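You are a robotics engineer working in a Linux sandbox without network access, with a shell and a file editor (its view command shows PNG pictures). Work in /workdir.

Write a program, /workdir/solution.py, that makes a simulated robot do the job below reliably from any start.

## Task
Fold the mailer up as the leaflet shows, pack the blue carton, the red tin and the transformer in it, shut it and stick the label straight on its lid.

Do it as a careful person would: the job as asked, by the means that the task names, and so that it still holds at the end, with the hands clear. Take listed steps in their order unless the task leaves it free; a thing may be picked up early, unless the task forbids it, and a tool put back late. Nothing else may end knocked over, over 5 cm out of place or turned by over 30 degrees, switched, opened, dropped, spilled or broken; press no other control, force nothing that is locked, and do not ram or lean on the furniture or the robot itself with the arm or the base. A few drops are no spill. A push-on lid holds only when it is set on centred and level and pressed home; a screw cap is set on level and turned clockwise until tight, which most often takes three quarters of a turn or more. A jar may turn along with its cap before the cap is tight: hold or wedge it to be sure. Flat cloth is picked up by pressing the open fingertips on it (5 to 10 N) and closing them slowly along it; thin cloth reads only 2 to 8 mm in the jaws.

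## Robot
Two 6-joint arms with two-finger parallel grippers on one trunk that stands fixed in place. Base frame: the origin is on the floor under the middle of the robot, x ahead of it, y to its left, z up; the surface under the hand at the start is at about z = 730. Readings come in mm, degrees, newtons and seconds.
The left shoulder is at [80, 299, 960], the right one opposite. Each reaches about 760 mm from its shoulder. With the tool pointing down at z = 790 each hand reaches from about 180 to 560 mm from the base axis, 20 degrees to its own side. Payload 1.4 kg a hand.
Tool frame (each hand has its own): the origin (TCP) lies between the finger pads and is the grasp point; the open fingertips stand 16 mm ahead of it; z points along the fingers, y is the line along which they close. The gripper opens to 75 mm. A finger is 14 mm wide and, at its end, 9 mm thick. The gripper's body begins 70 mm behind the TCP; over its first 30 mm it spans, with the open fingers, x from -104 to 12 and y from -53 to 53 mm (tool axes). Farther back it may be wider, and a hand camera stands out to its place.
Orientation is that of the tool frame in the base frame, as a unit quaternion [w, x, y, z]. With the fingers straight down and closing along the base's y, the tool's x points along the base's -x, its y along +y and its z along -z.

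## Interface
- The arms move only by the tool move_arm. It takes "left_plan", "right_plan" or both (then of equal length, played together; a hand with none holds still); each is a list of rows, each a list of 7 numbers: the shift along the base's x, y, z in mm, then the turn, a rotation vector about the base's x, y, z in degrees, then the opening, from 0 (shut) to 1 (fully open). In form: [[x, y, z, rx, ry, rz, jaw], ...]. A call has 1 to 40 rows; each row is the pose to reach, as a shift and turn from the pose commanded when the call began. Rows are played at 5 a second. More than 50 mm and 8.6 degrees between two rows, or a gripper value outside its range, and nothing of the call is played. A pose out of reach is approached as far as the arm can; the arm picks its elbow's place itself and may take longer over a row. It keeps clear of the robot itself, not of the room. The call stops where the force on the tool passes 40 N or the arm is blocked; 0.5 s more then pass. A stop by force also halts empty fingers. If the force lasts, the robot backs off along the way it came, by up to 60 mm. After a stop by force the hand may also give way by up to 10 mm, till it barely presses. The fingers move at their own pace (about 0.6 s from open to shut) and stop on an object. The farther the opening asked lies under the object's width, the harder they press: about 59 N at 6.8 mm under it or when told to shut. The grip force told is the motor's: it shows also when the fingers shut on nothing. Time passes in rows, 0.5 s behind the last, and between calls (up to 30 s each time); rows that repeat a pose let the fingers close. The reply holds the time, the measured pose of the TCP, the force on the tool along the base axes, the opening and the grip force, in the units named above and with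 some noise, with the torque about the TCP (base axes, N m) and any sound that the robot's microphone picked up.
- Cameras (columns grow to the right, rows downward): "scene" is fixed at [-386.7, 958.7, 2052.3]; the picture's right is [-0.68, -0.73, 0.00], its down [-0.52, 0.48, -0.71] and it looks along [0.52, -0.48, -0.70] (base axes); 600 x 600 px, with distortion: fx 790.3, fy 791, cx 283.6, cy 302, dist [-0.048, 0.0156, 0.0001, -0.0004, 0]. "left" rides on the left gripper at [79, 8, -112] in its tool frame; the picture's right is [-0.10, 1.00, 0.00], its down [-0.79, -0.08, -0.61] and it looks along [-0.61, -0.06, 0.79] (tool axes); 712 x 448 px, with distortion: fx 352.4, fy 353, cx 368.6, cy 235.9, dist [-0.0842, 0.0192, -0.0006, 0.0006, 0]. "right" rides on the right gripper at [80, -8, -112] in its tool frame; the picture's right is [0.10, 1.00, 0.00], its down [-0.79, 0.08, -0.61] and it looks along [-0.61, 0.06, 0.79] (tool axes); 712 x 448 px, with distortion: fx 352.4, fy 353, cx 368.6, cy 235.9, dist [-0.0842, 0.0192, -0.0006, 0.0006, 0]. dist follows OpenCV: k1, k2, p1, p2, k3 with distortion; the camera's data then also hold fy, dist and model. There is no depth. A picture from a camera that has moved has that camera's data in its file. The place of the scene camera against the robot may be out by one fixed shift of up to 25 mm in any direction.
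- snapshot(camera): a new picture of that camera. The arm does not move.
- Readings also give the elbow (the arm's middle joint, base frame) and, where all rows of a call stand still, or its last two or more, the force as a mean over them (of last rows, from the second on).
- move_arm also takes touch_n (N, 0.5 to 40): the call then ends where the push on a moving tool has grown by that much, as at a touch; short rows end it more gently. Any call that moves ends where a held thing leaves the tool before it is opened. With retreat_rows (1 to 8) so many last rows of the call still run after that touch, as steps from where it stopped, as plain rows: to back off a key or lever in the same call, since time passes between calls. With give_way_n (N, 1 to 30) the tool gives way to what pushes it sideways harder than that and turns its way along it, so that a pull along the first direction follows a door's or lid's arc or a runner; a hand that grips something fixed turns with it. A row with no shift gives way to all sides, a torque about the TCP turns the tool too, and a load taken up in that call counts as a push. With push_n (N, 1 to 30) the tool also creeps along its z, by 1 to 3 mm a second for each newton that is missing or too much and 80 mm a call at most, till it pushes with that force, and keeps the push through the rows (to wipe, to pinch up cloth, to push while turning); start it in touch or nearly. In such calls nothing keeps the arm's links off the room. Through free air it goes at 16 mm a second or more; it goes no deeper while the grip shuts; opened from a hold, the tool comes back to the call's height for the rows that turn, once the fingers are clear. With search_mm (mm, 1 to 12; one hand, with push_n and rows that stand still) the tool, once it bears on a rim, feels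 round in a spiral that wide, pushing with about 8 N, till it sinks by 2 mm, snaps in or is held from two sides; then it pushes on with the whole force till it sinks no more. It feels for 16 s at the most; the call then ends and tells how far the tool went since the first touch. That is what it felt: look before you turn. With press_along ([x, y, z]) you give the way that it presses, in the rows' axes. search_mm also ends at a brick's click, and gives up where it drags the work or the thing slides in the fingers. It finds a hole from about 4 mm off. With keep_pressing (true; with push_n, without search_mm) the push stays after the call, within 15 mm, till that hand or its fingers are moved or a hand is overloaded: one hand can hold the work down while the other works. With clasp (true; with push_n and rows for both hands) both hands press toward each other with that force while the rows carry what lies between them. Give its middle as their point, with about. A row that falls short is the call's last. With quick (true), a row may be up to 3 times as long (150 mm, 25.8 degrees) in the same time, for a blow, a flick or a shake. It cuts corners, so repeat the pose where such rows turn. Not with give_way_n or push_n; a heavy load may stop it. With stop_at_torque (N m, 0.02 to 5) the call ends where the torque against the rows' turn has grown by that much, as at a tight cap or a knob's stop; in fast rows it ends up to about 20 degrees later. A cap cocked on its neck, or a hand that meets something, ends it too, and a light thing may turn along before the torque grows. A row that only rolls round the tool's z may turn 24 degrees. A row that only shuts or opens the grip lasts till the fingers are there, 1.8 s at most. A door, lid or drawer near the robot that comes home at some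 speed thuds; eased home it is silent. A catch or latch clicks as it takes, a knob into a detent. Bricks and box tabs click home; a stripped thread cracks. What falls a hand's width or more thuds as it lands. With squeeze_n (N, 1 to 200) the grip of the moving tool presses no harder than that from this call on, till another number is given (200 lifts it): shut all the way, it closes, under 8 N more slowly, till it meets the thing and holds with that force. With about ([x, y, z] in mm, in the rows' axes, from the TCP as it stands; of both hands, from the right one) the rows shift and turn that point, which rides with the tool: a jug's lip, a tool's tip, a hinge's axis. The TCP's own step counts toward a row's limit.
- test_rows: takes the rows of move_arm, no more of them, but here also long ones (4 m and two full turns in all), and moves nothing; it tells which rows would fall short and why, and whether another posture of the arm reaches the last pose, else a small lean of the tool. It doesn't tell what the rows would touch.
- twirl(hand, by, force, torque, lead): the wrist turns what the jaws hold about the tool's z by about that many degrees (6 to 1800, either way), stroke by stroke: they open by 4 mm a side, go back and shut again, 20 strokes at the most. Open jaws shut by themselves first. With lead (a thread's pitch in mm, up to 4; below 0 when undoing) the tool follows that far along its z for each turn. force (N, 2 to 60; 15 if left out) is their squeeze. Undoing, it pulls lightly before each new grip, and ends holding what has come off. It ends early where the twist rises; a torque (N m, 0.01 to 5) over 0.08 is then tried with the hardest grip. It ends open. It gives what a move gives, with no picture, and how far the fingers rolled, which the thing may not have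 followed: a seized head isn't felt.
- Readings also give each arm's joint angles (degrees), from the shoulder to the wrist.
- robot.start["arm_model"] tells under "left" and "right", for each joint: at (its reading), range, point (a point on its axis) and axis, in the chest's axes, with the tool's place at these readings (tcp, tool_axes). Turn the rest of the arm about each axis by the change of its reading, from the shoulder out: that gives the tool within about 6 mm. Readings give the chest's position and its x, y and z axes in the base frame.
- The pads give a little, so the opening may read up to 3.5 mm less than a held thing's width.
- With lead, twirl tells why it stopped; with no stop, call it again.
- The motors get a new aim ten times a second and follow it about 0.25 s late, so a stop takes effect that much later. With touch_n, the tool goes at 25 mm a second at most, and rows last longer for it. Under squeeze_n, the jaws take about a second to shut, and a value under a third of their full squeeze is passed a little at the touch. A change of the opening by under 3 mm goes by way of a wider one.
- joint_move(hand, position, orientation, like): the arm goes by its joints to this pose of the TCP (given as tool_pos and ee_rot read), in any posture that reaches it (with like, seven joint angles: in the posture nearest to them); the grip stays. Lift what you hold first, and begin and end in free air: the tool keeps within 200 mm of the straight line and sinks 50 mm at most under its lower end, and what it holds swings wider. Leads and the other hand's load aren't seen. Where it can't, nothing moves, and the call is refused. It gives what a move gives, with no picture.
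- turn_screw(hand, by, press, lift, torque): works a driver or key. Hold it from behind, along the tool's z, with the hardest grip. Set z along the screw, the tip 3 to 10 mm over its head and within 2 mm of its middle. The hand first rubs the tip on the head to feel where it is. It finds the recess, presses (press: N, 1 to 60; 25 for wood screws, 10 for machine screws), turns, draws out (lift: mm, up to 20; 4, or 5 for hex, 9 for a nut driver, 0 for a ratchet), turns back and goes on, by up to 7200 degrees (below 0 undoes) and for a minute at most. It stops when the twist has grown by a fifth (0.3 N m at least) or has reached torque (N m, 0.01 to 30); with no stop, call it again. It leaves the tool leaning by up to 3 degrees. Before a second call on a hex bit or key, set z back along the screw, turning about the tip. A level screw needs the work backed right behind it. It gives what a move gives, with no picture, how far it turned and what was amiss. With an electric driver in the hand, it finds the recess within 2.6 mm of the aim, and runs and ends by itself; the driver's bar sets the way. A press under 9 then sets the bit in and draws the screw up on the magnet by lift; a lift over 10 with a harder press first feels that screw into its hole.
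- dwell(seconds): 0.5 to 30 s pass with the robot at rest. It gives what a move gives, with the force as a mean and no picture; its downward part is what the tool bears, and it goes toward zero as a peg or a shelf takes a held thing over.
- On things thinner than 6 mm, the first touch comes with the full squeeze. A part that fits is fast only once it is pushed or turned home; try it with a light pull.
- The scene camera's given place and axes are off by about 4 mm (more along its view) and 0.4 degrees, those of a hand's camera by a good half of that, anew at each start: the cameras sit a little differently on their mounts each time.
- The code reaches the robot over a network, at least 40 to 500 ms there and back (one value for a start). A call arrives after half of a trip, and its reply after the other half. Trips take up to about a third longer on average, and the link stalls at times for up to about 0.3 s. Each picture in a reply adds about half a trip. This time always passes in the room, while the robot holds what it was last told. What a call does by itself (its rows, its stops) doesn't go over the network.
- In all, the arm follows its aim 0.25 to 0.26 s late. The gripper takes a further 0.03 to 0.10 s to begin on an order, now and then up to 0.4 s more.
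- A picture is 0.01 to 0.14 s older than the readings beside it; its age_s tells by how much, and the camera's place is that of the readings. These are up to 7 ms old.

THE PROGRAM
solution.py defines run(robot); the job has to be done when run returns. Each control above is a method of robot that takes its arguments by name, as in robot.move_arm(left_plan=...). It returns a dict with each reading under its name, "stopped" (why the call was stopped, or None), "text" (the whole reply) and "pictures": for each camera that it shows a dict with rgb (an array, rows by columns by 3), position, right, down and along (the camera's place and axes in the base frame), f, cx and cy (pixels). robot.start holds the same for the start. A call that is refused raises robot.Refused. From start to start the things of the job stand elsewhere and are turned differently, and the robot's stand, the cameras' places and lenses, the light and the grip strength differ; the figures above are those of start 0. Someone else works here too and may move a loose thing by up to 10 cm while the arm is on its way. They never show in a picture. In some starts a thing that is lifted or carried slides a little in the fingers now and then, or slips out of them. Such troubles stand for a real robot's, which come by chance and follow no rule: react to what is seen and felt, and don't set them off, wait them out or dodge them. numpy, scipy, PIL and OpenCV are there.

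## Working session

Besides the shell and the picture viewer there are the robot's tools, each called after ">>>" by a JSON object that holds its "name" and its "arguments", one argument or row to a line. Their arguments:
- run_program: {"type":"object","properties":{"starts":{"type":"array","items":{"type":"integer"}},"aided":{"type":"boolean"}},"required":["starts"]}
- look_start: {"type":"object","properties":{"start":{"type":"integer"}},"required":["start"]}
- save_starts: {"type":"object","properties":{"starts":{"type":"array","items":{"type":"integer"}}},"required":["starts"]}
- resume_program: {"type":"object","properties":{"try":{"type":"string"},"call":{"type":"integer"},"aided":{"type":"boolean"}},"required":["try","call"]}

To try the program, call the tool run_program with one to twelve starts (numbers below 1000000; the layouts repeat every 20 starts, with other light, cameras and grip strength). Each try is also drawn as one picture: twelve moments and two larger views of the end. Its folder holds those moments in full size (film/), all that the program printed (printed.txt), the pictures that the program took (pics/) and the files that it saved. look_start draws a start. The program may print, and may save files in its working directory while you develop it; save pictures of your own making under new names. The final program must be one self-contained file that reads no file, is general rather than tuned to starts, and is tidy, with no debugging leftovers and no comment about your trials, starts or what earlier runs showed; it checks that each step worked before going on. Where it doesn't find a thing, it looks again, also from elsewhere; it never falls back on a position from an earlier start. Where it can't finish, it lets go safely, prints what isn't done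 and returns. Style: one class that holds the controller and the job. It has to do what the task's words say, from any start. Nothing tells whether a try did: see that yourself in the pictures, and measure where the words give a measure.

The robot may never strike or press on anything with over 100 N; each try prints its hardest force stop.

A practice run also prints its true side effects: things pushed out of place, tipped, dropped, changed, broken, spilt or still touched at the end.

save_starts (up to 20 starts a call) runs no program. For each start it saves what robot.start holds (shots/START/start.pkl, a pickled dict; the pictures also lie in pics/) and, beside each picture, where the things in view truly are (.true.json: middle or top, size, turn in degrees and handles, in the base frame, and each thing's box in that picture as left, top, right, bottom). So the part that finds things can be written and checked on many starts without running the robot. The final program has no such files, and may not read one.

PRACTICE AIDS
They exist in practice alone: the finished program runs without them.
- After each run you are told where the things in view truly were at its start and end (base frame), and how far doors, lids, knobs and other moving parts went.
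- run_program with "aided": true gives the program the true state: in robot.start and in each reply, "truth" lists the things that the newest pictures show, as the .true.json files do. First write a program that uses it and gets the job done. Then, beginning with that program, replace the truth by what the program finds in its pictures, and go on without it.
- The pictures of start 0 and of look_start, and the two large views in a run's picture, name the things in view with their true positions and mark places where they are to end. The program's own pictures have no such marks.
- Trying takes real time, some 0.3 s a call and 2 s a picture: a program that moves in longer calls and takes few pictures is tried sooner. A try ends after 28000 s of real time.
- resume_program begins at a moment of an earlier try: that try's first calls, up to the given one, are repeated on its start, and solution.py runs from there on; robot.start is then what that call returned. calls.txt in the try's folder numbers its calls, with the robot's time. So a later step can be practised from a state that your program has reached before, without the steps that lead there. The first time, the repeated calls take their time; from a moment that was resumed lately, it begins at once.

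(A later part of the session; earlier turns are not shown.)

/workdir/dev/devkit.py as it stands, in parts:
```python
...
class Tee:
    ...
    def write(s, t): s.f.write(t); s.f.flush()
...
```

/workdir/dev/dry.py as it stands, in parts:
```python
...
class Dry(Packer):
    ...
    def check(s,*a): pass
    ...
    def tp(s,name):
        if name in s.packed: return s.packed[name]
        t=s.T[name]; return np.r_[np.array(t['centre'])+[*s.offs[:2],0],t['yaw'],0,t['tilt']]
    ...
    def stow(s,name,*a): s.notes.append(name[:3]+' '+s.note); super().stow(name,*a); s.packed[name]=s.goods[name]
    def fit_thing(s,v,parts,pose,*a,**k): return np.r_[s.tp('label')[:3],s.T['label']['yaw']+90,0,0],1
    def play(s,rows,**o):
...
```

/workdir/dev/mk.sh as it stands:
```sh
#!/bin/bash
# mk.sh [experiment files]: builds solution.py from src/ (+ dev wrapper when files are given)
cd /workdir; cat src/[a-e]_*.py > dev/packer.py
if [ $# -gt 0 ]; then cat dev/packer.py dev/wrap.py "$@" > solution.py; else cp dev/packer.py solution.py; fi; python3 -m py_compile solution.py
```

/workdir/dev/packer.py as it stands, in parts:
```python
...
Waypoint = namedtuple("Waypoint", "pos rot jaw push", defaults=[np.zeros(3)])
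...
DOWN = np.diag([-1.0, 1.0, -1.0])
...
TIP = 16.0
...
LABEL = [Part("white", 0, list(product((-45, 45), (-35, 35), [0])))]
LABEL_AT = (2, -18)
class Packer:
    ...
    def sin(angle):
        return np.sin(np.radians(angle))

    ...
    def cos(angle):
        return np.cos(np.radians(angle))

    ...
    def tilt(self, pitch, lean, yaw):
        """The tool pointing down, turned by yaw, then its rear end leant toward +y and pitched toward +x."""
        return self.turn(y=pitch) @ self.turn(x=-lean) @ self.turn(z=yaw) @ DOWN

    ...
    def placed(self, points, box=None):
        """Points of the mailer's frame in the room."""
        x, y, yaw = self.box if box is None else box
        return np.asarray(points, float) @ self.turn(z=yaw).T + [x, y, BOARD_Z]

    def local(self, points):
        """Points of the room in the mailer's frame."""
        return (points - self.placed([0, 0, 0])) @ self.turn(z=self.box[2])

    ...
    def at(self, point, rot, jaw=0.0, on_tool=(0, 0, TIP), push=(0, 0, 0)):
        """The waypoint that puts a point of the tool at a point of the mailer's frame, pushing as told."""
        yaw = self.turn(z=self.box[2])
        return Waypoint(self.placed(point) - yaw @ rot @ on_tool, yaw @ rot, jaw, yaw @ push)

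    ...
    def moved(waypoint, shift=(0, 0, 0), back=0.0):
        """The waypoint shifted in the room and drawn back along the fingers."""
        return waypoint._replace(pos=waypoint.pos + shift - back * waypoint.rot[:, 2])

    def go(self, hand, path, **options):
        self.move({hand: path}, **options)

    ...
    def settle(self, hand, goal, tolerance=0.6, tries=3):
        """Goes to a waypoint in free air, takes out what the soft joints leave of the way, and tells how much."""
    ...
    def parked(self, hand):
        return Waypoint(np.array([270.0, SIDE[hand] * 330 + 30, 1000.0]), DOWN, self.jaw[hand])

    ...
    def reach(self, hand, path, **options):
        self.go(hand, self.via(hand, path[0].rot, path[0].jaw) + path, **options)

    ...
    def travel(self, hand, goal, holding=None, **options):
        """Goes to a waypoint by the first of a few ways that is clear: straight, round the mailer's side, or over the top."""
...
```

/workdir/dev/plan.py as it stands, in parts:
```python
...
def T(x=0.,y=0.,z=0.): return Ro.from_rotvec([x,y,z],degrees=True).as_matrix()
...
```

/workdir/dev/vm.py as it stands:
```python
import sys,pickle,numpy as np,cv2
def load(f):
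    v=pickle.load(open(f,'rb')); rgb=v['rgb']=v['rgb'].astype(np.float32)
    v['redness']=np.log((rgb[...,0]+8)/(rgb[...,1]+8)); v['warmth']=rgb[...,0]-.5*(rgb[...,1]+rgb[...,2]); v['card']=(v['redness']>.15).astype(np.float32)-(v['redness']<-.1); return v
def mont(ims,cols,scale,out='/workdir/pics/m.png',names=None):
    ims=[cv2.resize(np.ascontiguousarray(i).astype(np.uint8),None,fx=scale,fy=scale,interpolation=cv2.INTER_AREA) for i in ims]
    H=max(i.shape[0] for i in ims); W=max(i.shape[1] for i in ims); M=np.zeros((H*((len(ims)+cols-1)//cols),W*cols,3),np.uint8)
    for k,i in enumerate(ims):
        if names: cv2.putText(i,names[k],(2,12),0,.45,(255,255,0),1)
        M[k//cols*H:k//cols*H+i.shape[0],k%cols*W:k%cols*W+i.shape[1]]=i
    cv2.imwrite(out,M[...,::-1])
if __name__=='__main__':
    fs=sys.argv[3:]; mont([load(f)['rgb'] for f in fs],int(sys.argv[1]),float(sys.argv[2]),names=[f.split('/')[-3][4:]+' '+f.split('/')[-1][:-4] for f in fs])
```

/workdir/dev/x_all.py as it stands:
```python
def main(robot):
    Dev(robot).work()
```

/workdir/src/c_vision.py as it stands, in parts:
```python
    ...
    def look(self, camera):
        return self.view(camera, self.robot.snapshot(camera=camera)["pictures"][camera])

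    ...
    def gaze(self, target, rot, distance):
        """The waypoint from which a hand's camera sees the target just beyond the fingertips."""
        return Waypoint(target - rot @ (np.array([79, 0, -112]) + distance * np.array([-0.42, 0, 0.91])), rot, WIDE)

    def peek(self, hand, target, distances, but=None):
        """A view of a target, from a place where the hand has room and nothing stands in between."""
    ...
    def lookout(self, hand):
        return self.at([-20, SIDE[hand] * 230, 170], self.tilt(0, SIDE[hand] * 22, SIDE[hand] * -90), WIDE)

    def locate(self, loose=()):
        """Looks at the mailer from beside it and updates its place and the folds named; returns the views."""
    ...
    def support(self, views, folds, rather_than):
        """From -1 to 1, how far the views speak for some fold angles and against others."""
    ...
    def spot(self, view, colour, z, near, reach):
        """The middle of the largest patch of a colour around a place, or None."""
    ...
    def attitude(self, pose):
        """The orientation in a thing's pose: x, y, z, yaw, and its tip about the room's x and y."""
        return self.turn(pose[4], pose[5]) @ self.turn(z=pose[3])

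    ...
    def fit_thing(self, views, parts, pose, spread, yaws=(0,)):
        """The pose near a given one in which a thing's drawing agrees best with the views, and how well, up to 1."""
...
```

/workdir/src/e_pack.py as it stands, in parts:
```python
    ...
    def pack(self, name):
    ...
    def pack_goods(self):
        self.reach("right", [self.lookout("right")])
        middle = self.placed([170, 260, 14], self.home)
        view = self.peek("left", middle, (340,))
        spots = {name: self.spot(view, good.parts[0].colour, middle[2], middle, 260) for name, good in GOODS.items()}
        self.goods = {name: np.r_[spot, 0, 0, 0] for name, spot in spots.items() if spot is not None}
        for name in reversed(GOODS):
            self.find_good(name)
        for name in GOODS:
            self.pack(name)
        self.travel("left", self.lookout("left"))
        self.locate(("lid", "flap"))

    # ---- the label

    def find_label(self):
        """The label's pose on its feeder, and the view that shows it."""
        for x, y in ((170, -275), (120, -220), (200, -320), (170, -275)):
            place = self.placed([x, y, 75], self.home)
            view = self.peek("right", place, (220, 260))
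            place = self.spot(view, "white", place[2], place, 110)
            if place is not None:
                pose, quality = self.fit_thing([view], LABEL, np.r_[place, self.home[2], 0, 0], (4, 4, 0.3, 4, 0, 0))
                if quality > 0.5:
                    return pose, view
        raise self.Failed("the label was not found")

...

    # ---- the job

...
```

```bash
cd /workdir; grep -v "look l\|look r" runs/096_start9/log.txt | cut -c1-170 | awk '/step 7/{s=1} /step 9/{s=0} !s'
```

```text
#186 locate:3 M(350,60,742) y2 t0 tR=92.5 iR=86.8 l e(-1,-1,1) F(1,-0,-1) w74.7 r e(-1,1,0) F(-1,-0,0) w74.5
  located [355.4  59.5   2.2] err [ 0.4 -0.1  0.6] n 384 
== step 6 packing the goods call 188 clock 475 real 10
#189 pack_goods:1 r e(-1,1,0) F(-0,-1,0) w74.5
#190 pack_goods:3 l e(-0,0,-0) F(-2,-0,-1) w74.7
#192 find_good:7 l e(0,-2,-0) F(-1,-1,-0) w74.7
  fit tran [210.9 302.   11. ] [-2.9  0.   0. ] q 0.59 err [4.7 0.8 0. ] 0
#194 find_good:7 l e(-0,-2,1) F(3,-0,0) w74.7
  fit red  [ 30.6 268.1  10. ] [0.3 0.  0. ] q 0.91 err [0.7 0.  0. ] -39
#196 find_good:7 l e(-2,-0,0) F(-4,-1,-0) w74.7
  fit blue [207.3 234.2  11. ] [90.5  0.   0. ] q 0.67 err [ 3.6 -1.1  0. ] -0
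  grasp h0 p36 r5 #0
#198 pick:14 l e(1,-0,3) F(4,0,-2) w74.7
  fit blue [206.9 234.7  11. ] [90.5  0.   0. ] q 0.73 err [ 3.2 -0.7  0. ] -1
  grasp h0 p36 r4 #0
#200 pick:20 l e(1,0,3) F(2,-1,-0) w74.7
#201 pick:21 l e(-0,1,-1) F(1,-0,1) w74.7
#202 pick:23 l e(1,1,-1) F(1,-0,1) w74.7
#203 pick:25 l e(-1,1,-0) F(-2,-0,2) w54.2
#204 pick:30 blue(545,302,828 y91 t0) l e(-1,-0,3) F(1,1,-1) w54.2
  travel #3 r13
#205 stow:13 B=85.9 blue(366,94,849 y92 t6) l e(1,-1,1) F(-2,2,-0) w54.2
#206 stow:16 blue(366,94,822 y92 t7) l e(2,0,0) F(0,-1,1) w54.2
#207 stow:16 l e(2,-1,1) F(-2,1,0) w54.2
#208 stow:16 l e(2,-1,1) F(-2,1,-1) w54.2
#209 stow:17 blue(370,92,765 y93 t7) l e(1,0,0) F(0,-1,2) w54.2
#210 stow:18 blue(372,92,758 y93 t7) l e(1,0,0) F(-1,-0,0) w54.2
#211 stow:19 blue(372,93,755 y92 t0) l e(0,-0,0) F(1,0,-2) w60.3
#212 stow:22 l e(-1,-0,-0) F(0,-0,-1) w74.9
#213 locate:3 l e(-1,-0,-0) F(-0,0,-1) w74.9 r e(-1,0,0) F(-1,0,1) w74.5
  located [354.8  59.6   2.1] err [-0.2 -0.   0.5] n 404 lid -1 flap 0
#216 find_good:7 l e(1,0,-1) F(2,-2,0) w74.9
  fit blue [25.1 31.3 13.6] [92.3  0.   0. ] q 0.65 err [ 1.7 -0.8 -0.4] 0
  grasp h0 p41 r9 #0
#218 pick:14 l e(1,-2,-1) F(0,-0,1) w67.0
  fit red  [ 28.2 269.3  10. ] [-2.3  0.   0. ] q 0.90 err [-2.   1.1  0. ] -41
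  grasp h-2 p41 r9 #0
#220 pick:20 l e(1,-0,0) F(2,-0,-1) w67.0
#221 pick:21 l e(2,1,-1) F(1,1,2) w67.0
#222 pick:21 l e(2,1,0) F(-1,-1,0) w67.0
#223 pick:23 l e(1,1,-0) F(0,2,1) w67.0
#224 pick:25 l e(-0,1,-1) F(1,-0,0) w48.5
#225 pick:30 red (365,331,831 y-141 t0) l e(2,-1,1) F(2,-1,-2) w48.5
  travel #1 r6
#226 stow:13 red (371,27,850 y-138 t6) l e(4,-0,-0) F(-1,1,-1) w48.5
#227 stow:16 red (371,26,823 y-138 t6) l e(5,1,-1) F(-0,0,0) w48.5
#228 stow:16 red (375,28,821 y-137 t6) l e(4,-1,0) F(-2,2,0) w48.5
#229 stow:16 l e(2,-1,1) F(-1,2,-0) w48.5
#230 stow:17 red (380,26,762 y-137 t6) l e(1,-0,1) F(-1,1,1) w48.5
#231 stow:18 red (381,27,758 y-137 t6) l e(1,-1,-1) F(-5,0,6) w48.5
#232 stow:19 M(350,58,742) y3 t0 blue(374,95,755 y93 t0) red (382,25,754 y-137 t0) l e(-1,-1,2) F(0,1,-1) w54.5
  travel #1 r5
#233 stow:22 l e(-1,1,-0) F(-2,1,-0) w74.3
#234 locate:3 l e(-1,1,-0) F(1,0,0) w74.3 r e(-1,1,1) F(1,-0,2) w74.5
  located [354.9  58.    2.7] err [-0.1  0.4  0.1] n 399 lid -1 flap 0
#237 find_good:7 l e(1,0,-1) F(-2,1,-1) w74.3
  fit red  [ 31.6 -35.1  12.6] [9.7 0.  0. ] q 0.91 err [ 1.1 -0.1 -0.4] -33
  grasp h-2 p14 r11 #0
  travel #2 r29
#239 pick:14 l e(0,0,1) F(-4,-1,-0) w50.6
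  fit tran [214.6 302.1  11. ] [-2.7  0.   0. ] q 0.65 err [5.  1.3 0. ] 0
  grasp h-2 p14 r11 #0
#241 pick:20 l e(-1,1,1) F(-6,-1,-0) w50.6
#242 pick:21 l e(-1,0,-2) F(1,-1,2) w50.6
#243 pick:21 l e(-0,-0,-1) F(1,-0,1) w50.6
#244 pick:23 l e(-0,-1,-2) F(0,-0,1) w50.6
#245 pick:25 l e(0,-0,-0) F(-3,-0,1) w33.5
#246 pick:30 tran(545,359,828 y177 t1) l e(0,0,4) F(4,0,-2) w33.5
  travel #3 r12
#247 stow:13 tran(317,26,851 y-178 t6) l e(1,1,-0) F(-2,3,-1) w33.5
#248 stow:16 tran(317,25,824 y-178 t5) l e(2,1,-2) F(0,-0,-1) w33.5
#249 stow:16 tran(317,26,822 y-178 t5) l e(2,1,-1) F(-0,-0,1) w33.5
#250 stow:17 tran(320,28,762 y-177 t6) l e(1,-0,0) F(0,-0,-0) w33.5
#251 stow:18 tran(321,28,757 y-177 t5) l e(2,-0,0) F(-1,1,1) w33.5
#252 stow:19 tran(321,28,755 y-178 t0) l e(1,0,2) F(1,0,-2) w39.5
  travel #1 r16
#253 stow:22 l e(-0,-1,1) F(-2,1,-0) w74.6
#254 locate:3 l e(-0,-1,1) F(-3,-0,-1) w74.6 r e(-1,0,-0) F(2,1,1) w74.5
  located [355.2  57.5   3. ] err [ 0.1 -0.1  0.3] n 387 lid -1 flap 0
#257 find_good:7 l e(-2,-0,1) F(-2,3,-0) w74.6
  fit tran [-29.2 -28.6  13.6] [182.6   0.    0. ] q 0.66 err [ 1.5 -0.1 -0.4] 1
#259 pack_goods:10 l e(-0,-1,3) F(-2,0,-1) w74.6
#260 locate:3 l e(-0,-1,3) F(-1,-1,-1) w74.6 r e(0,-0,-0) F(-2,-0,-0) w74.5
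  located [355.5  57.7   3. ] err [0.5 0.1 0.4] n 377 lid -1 flap 0
== step 9 shutting the lid call 289 clock 669 real 328
#290 shut_lid:20 r e(1,-1,-2) F(1,-1,1) w63.8
#291 shut_lid:21 lid=10.7 flap=96 r e(-2,1,2) F(-2,0,5) w64.2
#292 shut_lid:23 lid=12.6 flap=107 r e(4,0,0) F(3,1,3) w32.4
#293 shut_lid:24 B=88.8 lid=65.7 flap=104 wR=88.2 r e(5,1,6) F(-2,-2,4) w32.5
   ! #294 stopped in row 5 (right hand): the held thing left the tool
#295 shut_lid:25 M(362,61,742) y4 t0 lid=76.2 flap=96.3 blue(384,99,755 y94 t0) red (395,29,754 y-136 t0) tran(334,30,755 y-176 t0) r e(1,2,2) F(-1,-1,-1) w32.0
#296 shut_lid:26 M(363,61,742) y4 t0 lid=77.9 r e(-3,3,3) F(0,-0,1) w60.4
#297 shut_lid:29 lid=93.5 flap=85.7 r e(-2,5,5) F(-1,0,7) w62.4
#298 shut_lid:30
#299 shut_lid:31 r e(-1,1,3) F(-2,-0,-2) w62.2
#300 locate:3 l e(-0,-0,0) F(0,-0,0) w75.0 r e(1,0,-0) F(-3,-0,-1) w75.4
  located [369.1  61.5   4.1] err [1.  0.9 0.5] n 360 front 85
  support 0.84 against {'lid': 80}
== step 10 the label call 305 clock 699 real 391
#306 find_label:4 r e(-1,-1,-1) F(-4,-1,-0) w75.4
  fit labe [ 107.1 -283.3   76.1] [-0.7  0.   0. ] q 0.99 err [-0.8 -3.   1.1] -1
#308 take_label:8 r e(0,0,0) F(-1,1,2) w30.6
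#310 take_label:10 r e(2,-1,0) F(-2,-1,2) w30.6
#311 take_label:11 r e(2,-0,-0) F(-1,-0,1) w30.6
#312 take_label:11 r e(3,0,1) F(-2,0,2) w30.6
#313 take_label:11 r e(2,1,1) F(-1,-1,1) w30.6
#314 take_label:11 r e(1,1,1) F(0,1,-1) w30.6
#315 take_label:12 labe(494,-210,824 y-90 t1) r e(-1,0,-4) F(-2,1,2) w0.0
#316 take_label:13 labe(455,-211,880 y-90 t37) r e(-1,-1,-0) F(2,0,-2) w0.0
#317 lay_label:9 labe(366,45,881 y-85 t47) r e(1,-1,1) F(-1,-3,0) w0.0
#320 lay_label:11 labe(376,43,845 y-86 t46) r e(1,1,-1) F(0,-1,1) w0.0
#321 lay_label:11 r e(1,2,0) F(-1,-2,1) w0.0
#322 lay_label:11 labe(377,47,845 y-86 t46) r e(-0,0,-0) F(-0,-0,1) w0.0
#323 lay_label:11 labe(376,44,842 y-86 t46) r e(0,1,1) F(0,2,-0) w0.0
#324 lay_label:13 labe(367,44,811 y-85 t5) r e(0,-1,-0) F(1,1,1) w0.0
#325 lay_label:14 labe(365,44,809 y-85 t12) r e(-1,0,2) F(0,0,-2) w15.3
#326 lay_label:15 labe(364,44,800 y-85 t2) r e(-0,-1,3) F(1,-2,-2) w15.3
#327 lay_label:16 r e(-0,-0,-3) F(-3,-1,-1) w74.6
#330 rub_label:5 l e(0,1,-1) F(-4,3,-1) w0.1
#331 rub_label:7 l e(2,-1,-1) F(-0,0,7) w0.1
#332 rub_label:8 M(360,61,742) y4 t0 B=91.3 lid=91 flap=88.5 blue(382,99,755 y94 t0) tran(332,30,755 y-176 t0) labe(359,43,800 y-85 t2) l e(-1,-1,2) F(1,-1,-2) w0.1
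#333 rub_label:7 l e(1,-2,-1) F(2,-1,9) w0.1
#334 rub_label:8 M(355,60,742) y4 t0 blue(378,98,755 y95 t0) tran(328,29,755 y-176 t0) labe(354,42,800 y-85 t2) l e(-1,-1,2) F(1,0,-2) w0.1
#335 rub_label:7 l e(2,-0,-1) F(-0,1,6) w0.1
#336 rub_label:8 M(299,56,742) y-2 t0 blue(326,92,755 y89 t0) tran(268,28,755 y178 t0) labe(296,39,800 y-91 t2) l e(0,-1,0) F(2,-3,-1) w0.1
#337 rub_label:7 l e(0,-2,2) F(-0,0,2) w0.1
#338 rub_label:8 M(272,52,742) y4 t0 blue(295,90,755 y94 t0) tran(244,21,755 y-176 t0) labe(271,34,800 y-85 t2) l e(-1,-2,2) F(0,0,-2) w0.1
#339 rub_label:7 l e(1,-2,3) F(-1,-0,2) w0.1
#340 rub_label:8 M(268,52,742) y3 t0 blue(293,89,755 y93 t0) tran(240,21,755 y-178 t0) labe(267,34,800 y-87 t2) l e(-1,-1,2) F(-1,1,-1) w0.1
#341 rub_label:9 l e(-1,1,3) F(0,0,-1) w0.1
#342 locate:3 l e(-1,-0,0) F(-1,-1,-0) w74.7 r e(-0,0,-2) F(-0,0,-0) w74.6
  located [296.4  53.1   2.2] err [23.3  1.5 -0.4] n 147 
#346 work:5 l e(-1,1,2) F(-1,-0,-1) w74.7 r e(-0,-1,1) F(-0,0,-2) w74.6
DONE clock 780.0
real 515 s
```

View /workdir/runs/096_start9/film.png

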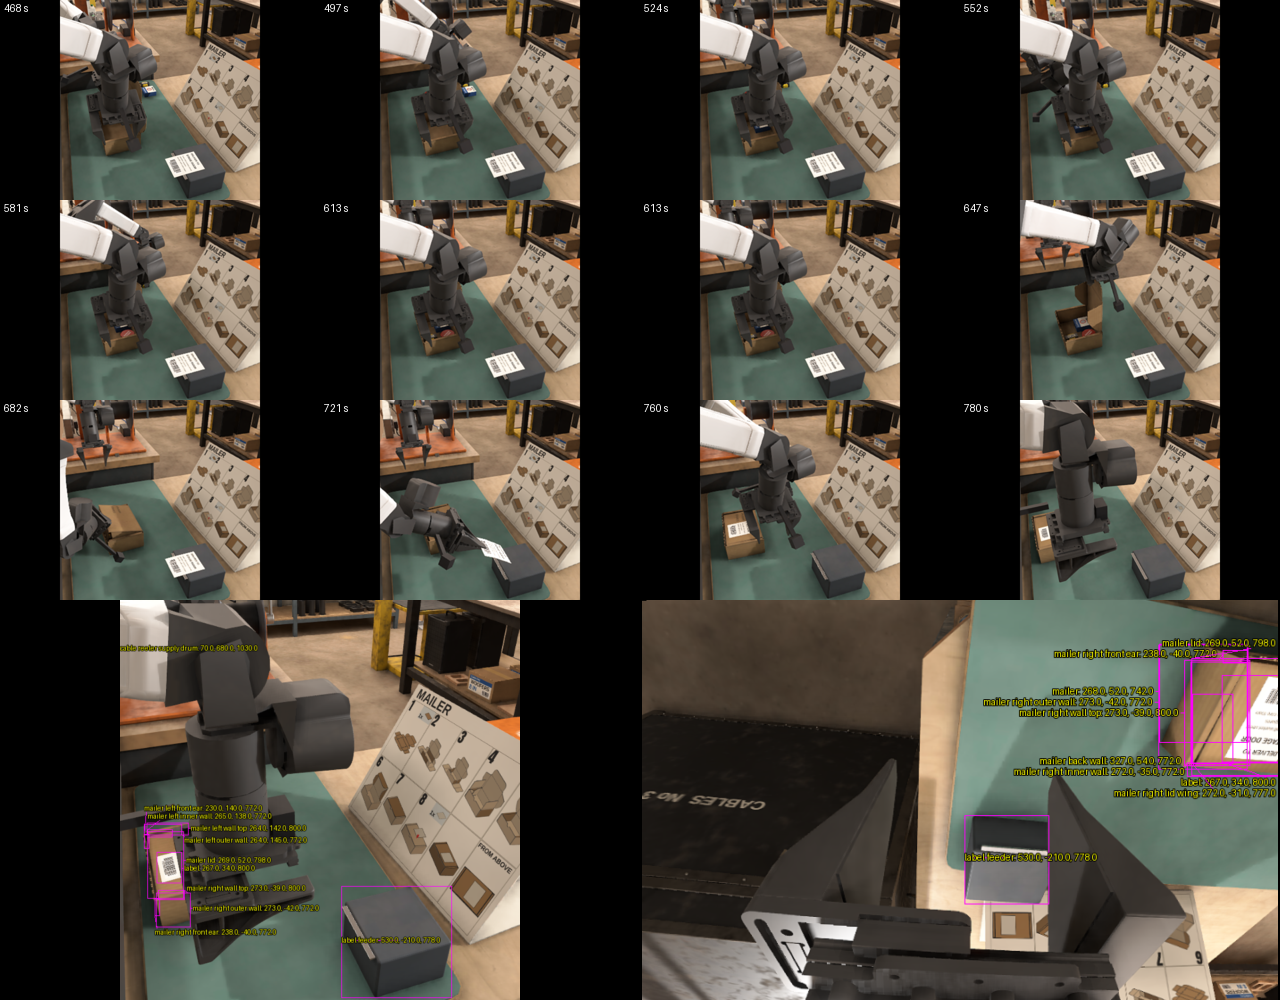

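```bash
cd /workdir; ls runs/096_start9/views | tail -12; python3 dev/vm.py 2 1 runs/096_start9/views/{307_right,309_right,318_left,319_right,328_left,329_right}.pkl
```

```text
287_left.pkl
288_right.pkl
303_left.pkl
304_right.pkl
307_right.pkl
309_right.pkl
318_left.pkl
319_right.pkl
328_left.pkl
329_right.pkl
343_left.pkl
344_right.pkl
```

View /workdir/pics/m.png

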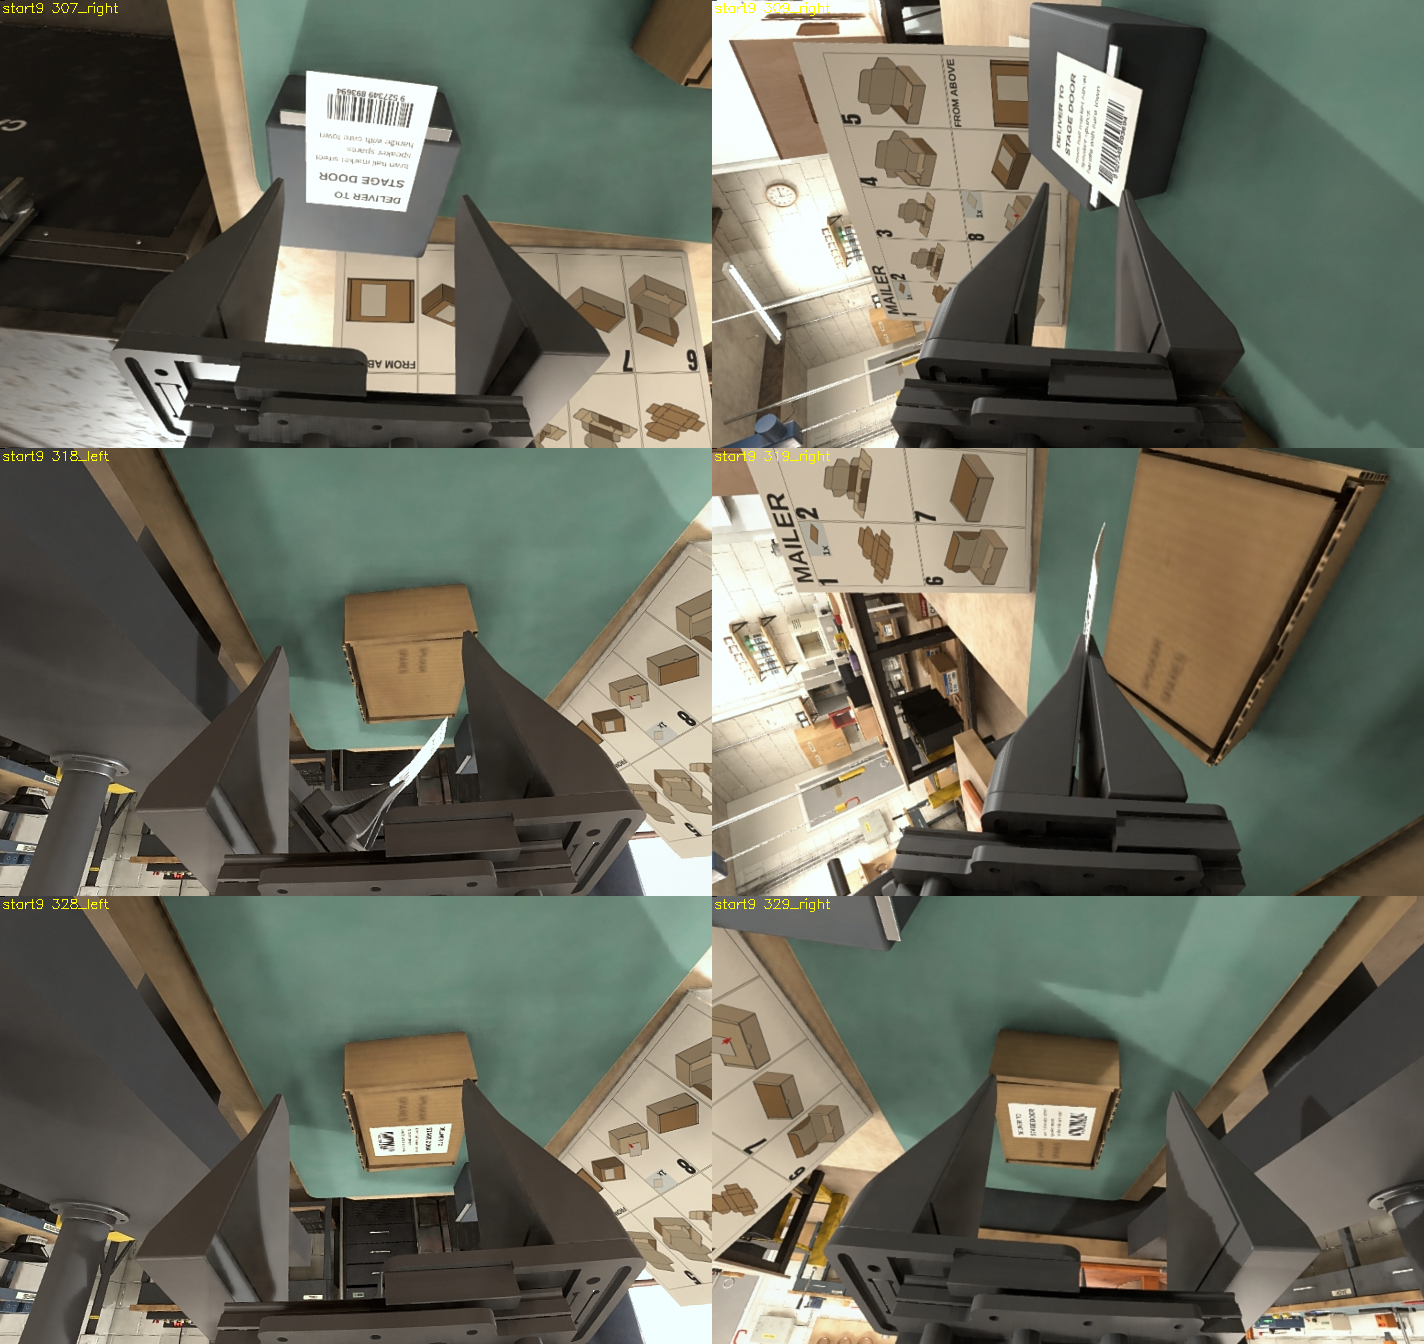

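```bash
cd /workdir; python3 - <<'E'
p='src/e_pack.py'; s=open(p).read()
old=s[s.index("    def find_label("):s.index("    # ---- the job")]
new='''    def see_label(self, place, yaw):
        """The pose of the label where it lies level around a place, or None."""
        view = self.peek("right", place, (220, 260))
        place = self.spot(view, "white", place[2], place, 110)
        if place is None:
            return None
        pose, quality = self.fit_thing([view], LABEL, np.r_[place, yaw, 0, 0], (4, 4, 0, 4, 0, 0))
        return pose if quality > 0.5 else None

    def take_label(self):
        """Pinches the end of the label that overhangs its feeder, and peels it off."""
        def grip(ahead, up, jaw=0.0):
            turn = self.turn(z=pose[3])
            rot = turn @ self.tilt(-60, 0, 90)
            return Waypoint(pose[:3] + turn @ [ahead - 45, 0, up] - TIP * rot[:, 2], rot, jaw)

        poses = (self.see_label(self.placed([x, y, 75], self.home), self.home[2])
                 for x, y in ((170, -275), (120, -220), (200, -320), (170, -275)))
        pose = next((pose for pose in poses if pose is not None), None)
        self.check(pose is not None, "the label was not found on its feeder")
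        self.go("right", [grip(-50, 100, 30), grip(-35, 45, 30), grip(-25, 12, 30)])
        lag = self.settle("right", grip(11, 0, 30))
        self.go("right", [self.moved(grip(11, 0, jaw), lag) for jaw in (15, 0)], hold=4)
        self.go("right", [grip(9, 10), grip(4, 25), grip(-5, 50), grip(-20, 80)], step=8)

    def label_in_hand(self):
        """Shows the label to the left camera; returns its turn in the jaws and the place of its held end there, or None."""
        rot, tip = self.tilt(-50, 0, 90), self.placed([-20, LABEL_AT[1], 150])
        self.go("right", [Waypoint(tip + [0, 0, 20] - TIP * rot[:, 2], rot, 0), Waypoint(tip - TIP * rot[:, 2], rot, 0)])
        self.go("left", [self.gaze(tip + [34, 0, -24], self.tilt(6, 8, -90), 260)], hold=1)
        pos, rot = self.pose("right")
        start = np.r_[pos + TIP * rot[:, 2] + self.turn(y=46) @ [34, 0, 0], 0, 0, 46]
        pose, quality = self.fit_thing([self.look("left")], LABEL, start, (3, 4, 0, 5, 0, 3))
        self.go("left", [self.lookout("left")])
        return (pose[3], (pose[:3] - 34 * self.attitude(pose)[:, 0] - pos) @ rot * [1, 0, 1]) if quality > 0.4 else None

    def lay_label(self, skew, held):
        """Sets the label's far end on the lid and bends the rest down after it."""
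        def grip(x, z, jaw=0.0):
            return self.at([x, LABEL_AT[1], z], self.tilt(-50, 0, 90) @ self.turn(y=skew), jaw, held)

        along, path = (np.arange(50) + 0.5) / 50, []
        for slope, loose in ((46, 79), (36, 79), (26, 79), (16, 79), (8, 79), (0, 79), (0, 50), (0, 35)):
            bend = slope + (40 - slope) * along ** 2
            path.append((LABEL_AT[0] - 34 + loose * (1 - self.cos(bend).mean()), 61.5 + loose * self.sin(bend).mean()))
        lag = self.settle("right", grip(path[0][0], path[0][1] + 6))
        x, z = path[-1]
        self.go("right", [self.moved(grip(*p), lag) for p in path], step=5, hold=1)
        self.go("right", [self.moved(grip(x, z + 2, 7.5), lag), self.moved(grip(x, z + 5, 15), lag)], hold=2)
        self.go("right", [grip(x - 8, z + 5, 15), grip(x - 20, z + 8, 15), grip(x - 22, z + 30, 15)], step=5)
        self.go("right", [grip(-40, 140, 15), self.lookout("right")])

    def press_label(self):
        """Dabs the label down all over with both fingertips, from its middle line outward."""
        def tip(x, jaw, z, force=0.0):
            return self.at([LABEL_AT[0] + x, LABEL_AT[1], z], DOWN, jaw, (0.5, 0, TIP), (0, 0, -force))

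        self.go("right", [self.parked("right")])
        self.reach("left", [tip(37, 0, 130), tip(37, 0, 75)])
        for jaw, way in ((0, -1), (26, 1), (52, -1)):
            self.go("left", [tip(x, jaw, z, force) for x in way * np.linspace(-37, 37, 6)
                             for z, force in ((69, 0), (64, 0), (60, 4), (59.5, 6), (59.5, 6), (69, 0), (69, 0))])
        self.go("left", [tip(-20, 52, 130)])

    def stick_label(self):
        for _ in range(3):
            self.take_label()
            grip = self.label_in_hand()
            if grip:
                break
        self.check(grip, "the label did not come off its feeder")
        self.lay_label(*grip)
        self.locate()
        self.press_label()
        self.check(self.support(self.locate(), {}, {"lid": 80}) > 0, "the lid came open again")
        pose = self.see_label(self.placed([*LABEL_AT, 60]), self.box[2])
        self.check(pose is not None and abs(pose[3] - self.box[2]) < 5 and np.linalg.norm(self.local(pose[:3])[:2] - LABEL_AT) < 10,
                   "the label does not lie straight in its place")

'''
s=s.replace(old,new)
s=s.replace('''            self.pack(name)
        self.travel("left", self.lookout("left"))
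        self.locate(("lid", "flap"))
''','''            self.pack(name)
        self.travel("left", self.lookout("left"))
''')
open(p,'w').write(s)
p='dev/dry.py'; s=open(p).read()
s=s.replace("    def fit_thing(s,v,parts,pose,*a,**k): return np.r_[s.tp('label')[:3],s.T['label']['yaw']+90,0,0],1","    def fit_thing(s,v,parts,pose,*a,**k): return (np.r_[s.tp('label')[:3],s.T['label']['yaw']+90,0,0] if pose[5]==0 else pose),1")
open(p,'w').write(s)
E
dev/mk.sh; K=10:11 LIM="shelf=10,arm=15,board=3,joint=2" python3 dev/dry.py 9 3 5 0 13 6 18c3 11c6 19c0 12c5| cut -c1-250; grep -n "def lookout" -A2 src/c_vision.py
```

```text
3 peek<see_label#12 r6
0 peek<see_label#12 r6
18 peek<see_label#12 r6
19 peek<see_label#12 r6
sim time 86
label_in_hand:4 l arm fin-/body 9:-1 3:-3 5:-0 0:-3 13:-5 6:-6 18c3:-3 11c6:-6 19c0:-3 12c5:-0
label_in_hand:4 l joint 3 9:2 3:2 0:2 6:2 18c3:2 11c6:2 19c0:2
label_in_hand:4 l miss  9:-5 3:-22 0:-8 6:-9 18c3:-22 11c6:-10 19c0:-7
label_in_hand:8 l arm fin-/body 9:-1 3:-3 5:-0 0:-3 13:-5 6:-6 18c3:-3 11c6:-6 19c0:-3 12c5:-0
label_in_hand:8 l joint 3 3:2 18c3:2
label_in_hand:8 l miss  3:-8 18c3:-8
press_label:6 l joint 3 3:2 18c3:2
press_label:6 l miss  3:-7 18c3:-6
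165:    def lookout(self, hand):
166-        return self.at([-20, SIDE[hand] * 230, 170], self.tilt(0, SIDE[hand] * 22, SIDE[hand] * -90), WIDE)
167-
```

```bash
cd /workdir; sed -i 's/self.reach("left", \[tip(37, 0, 130), tip(37, 0, 75)\])/self.reach("left", [tip(0, 0, 115), tip(37, 0, 75)])/; s/LABEL_AT\[1\], z\], DOWN, jaw, (0.5, 0, TIP)/LABEL_AT[1], z], self.tilt(-3, 0, 0), jaw, (4, 0, TIP)/' src/e_pack.py
for v in "-4, 16, -90), 270" "-4, 20, -90), 260" "-6, 12, -90), 300"; do sed -i -E "s/(tip \+ \[34, 0, -24\], self.tilt\().*\)\], hold=1/\1$v)], hold=1/" src/e_pack.py; dev/mk.sh; echo "== $v"; K=10:11 LIM="shelf=10,arm=15,board=3,joint=2" python3 dev/dry.py 9 3 6 13 18c3 11c6 19c0 12c5| cut -c1-250 | grep -v peek; done
```

```text
== -4, 16, -90), 270
sim time 86
label_in_hand:4 l arm fin-/body 9:-10 3:-11 6:-18 13:-11 18c3:-11 11c6:-18 19c0:-12 12c5:-8
label_in_hand:8 l arm fin-/body 9:-10 3:-11 6:-18 13:-11 18c3:-11 11c6:-18 19c0:-12 12c5:-8
== -4, 20, -90), 260
sim time 86
label_in_hand:4 l arm fin-/body 9:-13 3:-14 6:-19 13:-13 18c3:-14 11c6:-18 19c0:-16 12c5:-8
label_in_hand:8 l arm fin-/body 9:-13 3:-14 6:-19 13:-13 18c3:-14 11c6:-18 19c0:-16 12c5:-8
== -6, 12, -90), 300
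sim time 86
label_in_hand:4 l arm tip-/body 9:-8 3:-8 6:-7 18c3:-8 11c6:-7 19c0:-11 | fin-/body 13:-8 12c5:-7
label_in_hand:8 l arm tip-/body 9:-8 3:-8 18c3:-8 19c0:-11 | fin-/body 6:-5 13:-8 11c6:-5 12c5:-7
```

```bash
cd /workdir; sed -i 's/tip + \[34, 0, -24\]/tip + [80, 0, -24]/' src/e_pack.py
for v in "-6, 12, -90), 270" "-8, 16, -90), 260"; do sed -i -E "s/(tip \+ \[80, 0, -24\], self.tilt\().*\)\], hold=1/\1$v)], hold=1/" src/e_pack.py; dev/mk.sh; echo "== $v"; K=10:11 LIM="shelf=10,arm=15,board=3,joint=2" python3 dev/dry.py 9 3 6 13 18c3 11c6 19c0 12c5| cut -c1-250 | grep -v peek; done
```

```text
== -6, 12, -90), 270
sim time 86
label_in_hand:4 l arm fin-/body 9:9 3:8 6:6 13:-2 18c3:8 11c6:6 19c0:5 12c5:4
label_in_hand:8 l arm fin-/body 9:9 3:8 6:6 13:-2 18c3:8 11c6:6 19c0:5 12c5:4
== -8, 16, -90), 260
sim time 86
label_in_hand:4 l arm fin-/body 9:7 3:7 6:1 13:-4 18c3:7 11c6:2 19c0:5 12c5:4
label_in_hand:8 l arm fin-/body 9:7 3:7 6:1 13:-4 18c3:7 11c6:2 19c0:5 12c5:4
```

```bash
cd /workdir; sed -i -E "s/tip \+ \[80, 0, -24\], self.tilt\(.*\)\], hold=1/tip + [75, -12, -24], self.tilt(-6, 12, -90), 280)._replace(jaw=0)], hold=1/" src/e_pack.py; dev/mk.sh; K=10:11 LIM="shelf=10,arm=15,board=3,joint=2" python3 dev/dry.py 9 3 6 13 18c3 11c6 19c0 12c5| cut -c1-250 | grep -v peek; dev/mk.sh dev/x_all.py; cp -r src dev/src_097
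```

```text
sim time 86
label_in_hand:8 l arm fin-/body 9:6 3:4 6:3 13:-2 18c3:4 11c6:4 19c0:3 12c5:3
```

```bash
cd /workdir; python3 - <<'E'
p='src/e_pack.py'; s=open(p).read()
s=s.replace('''        self.go("left", [self.lookout("left")])
        return (pose[3]''','''        self.go("left", [self.lookout("left")._replace(jaw=0)])
        return (pose[3]''')
open(p,'w').write(s)
E
dev/mk.sh dev/x_all.py; rm -r dev/src_097; cp -r src dev/src_097
```

```text
(no output)
```

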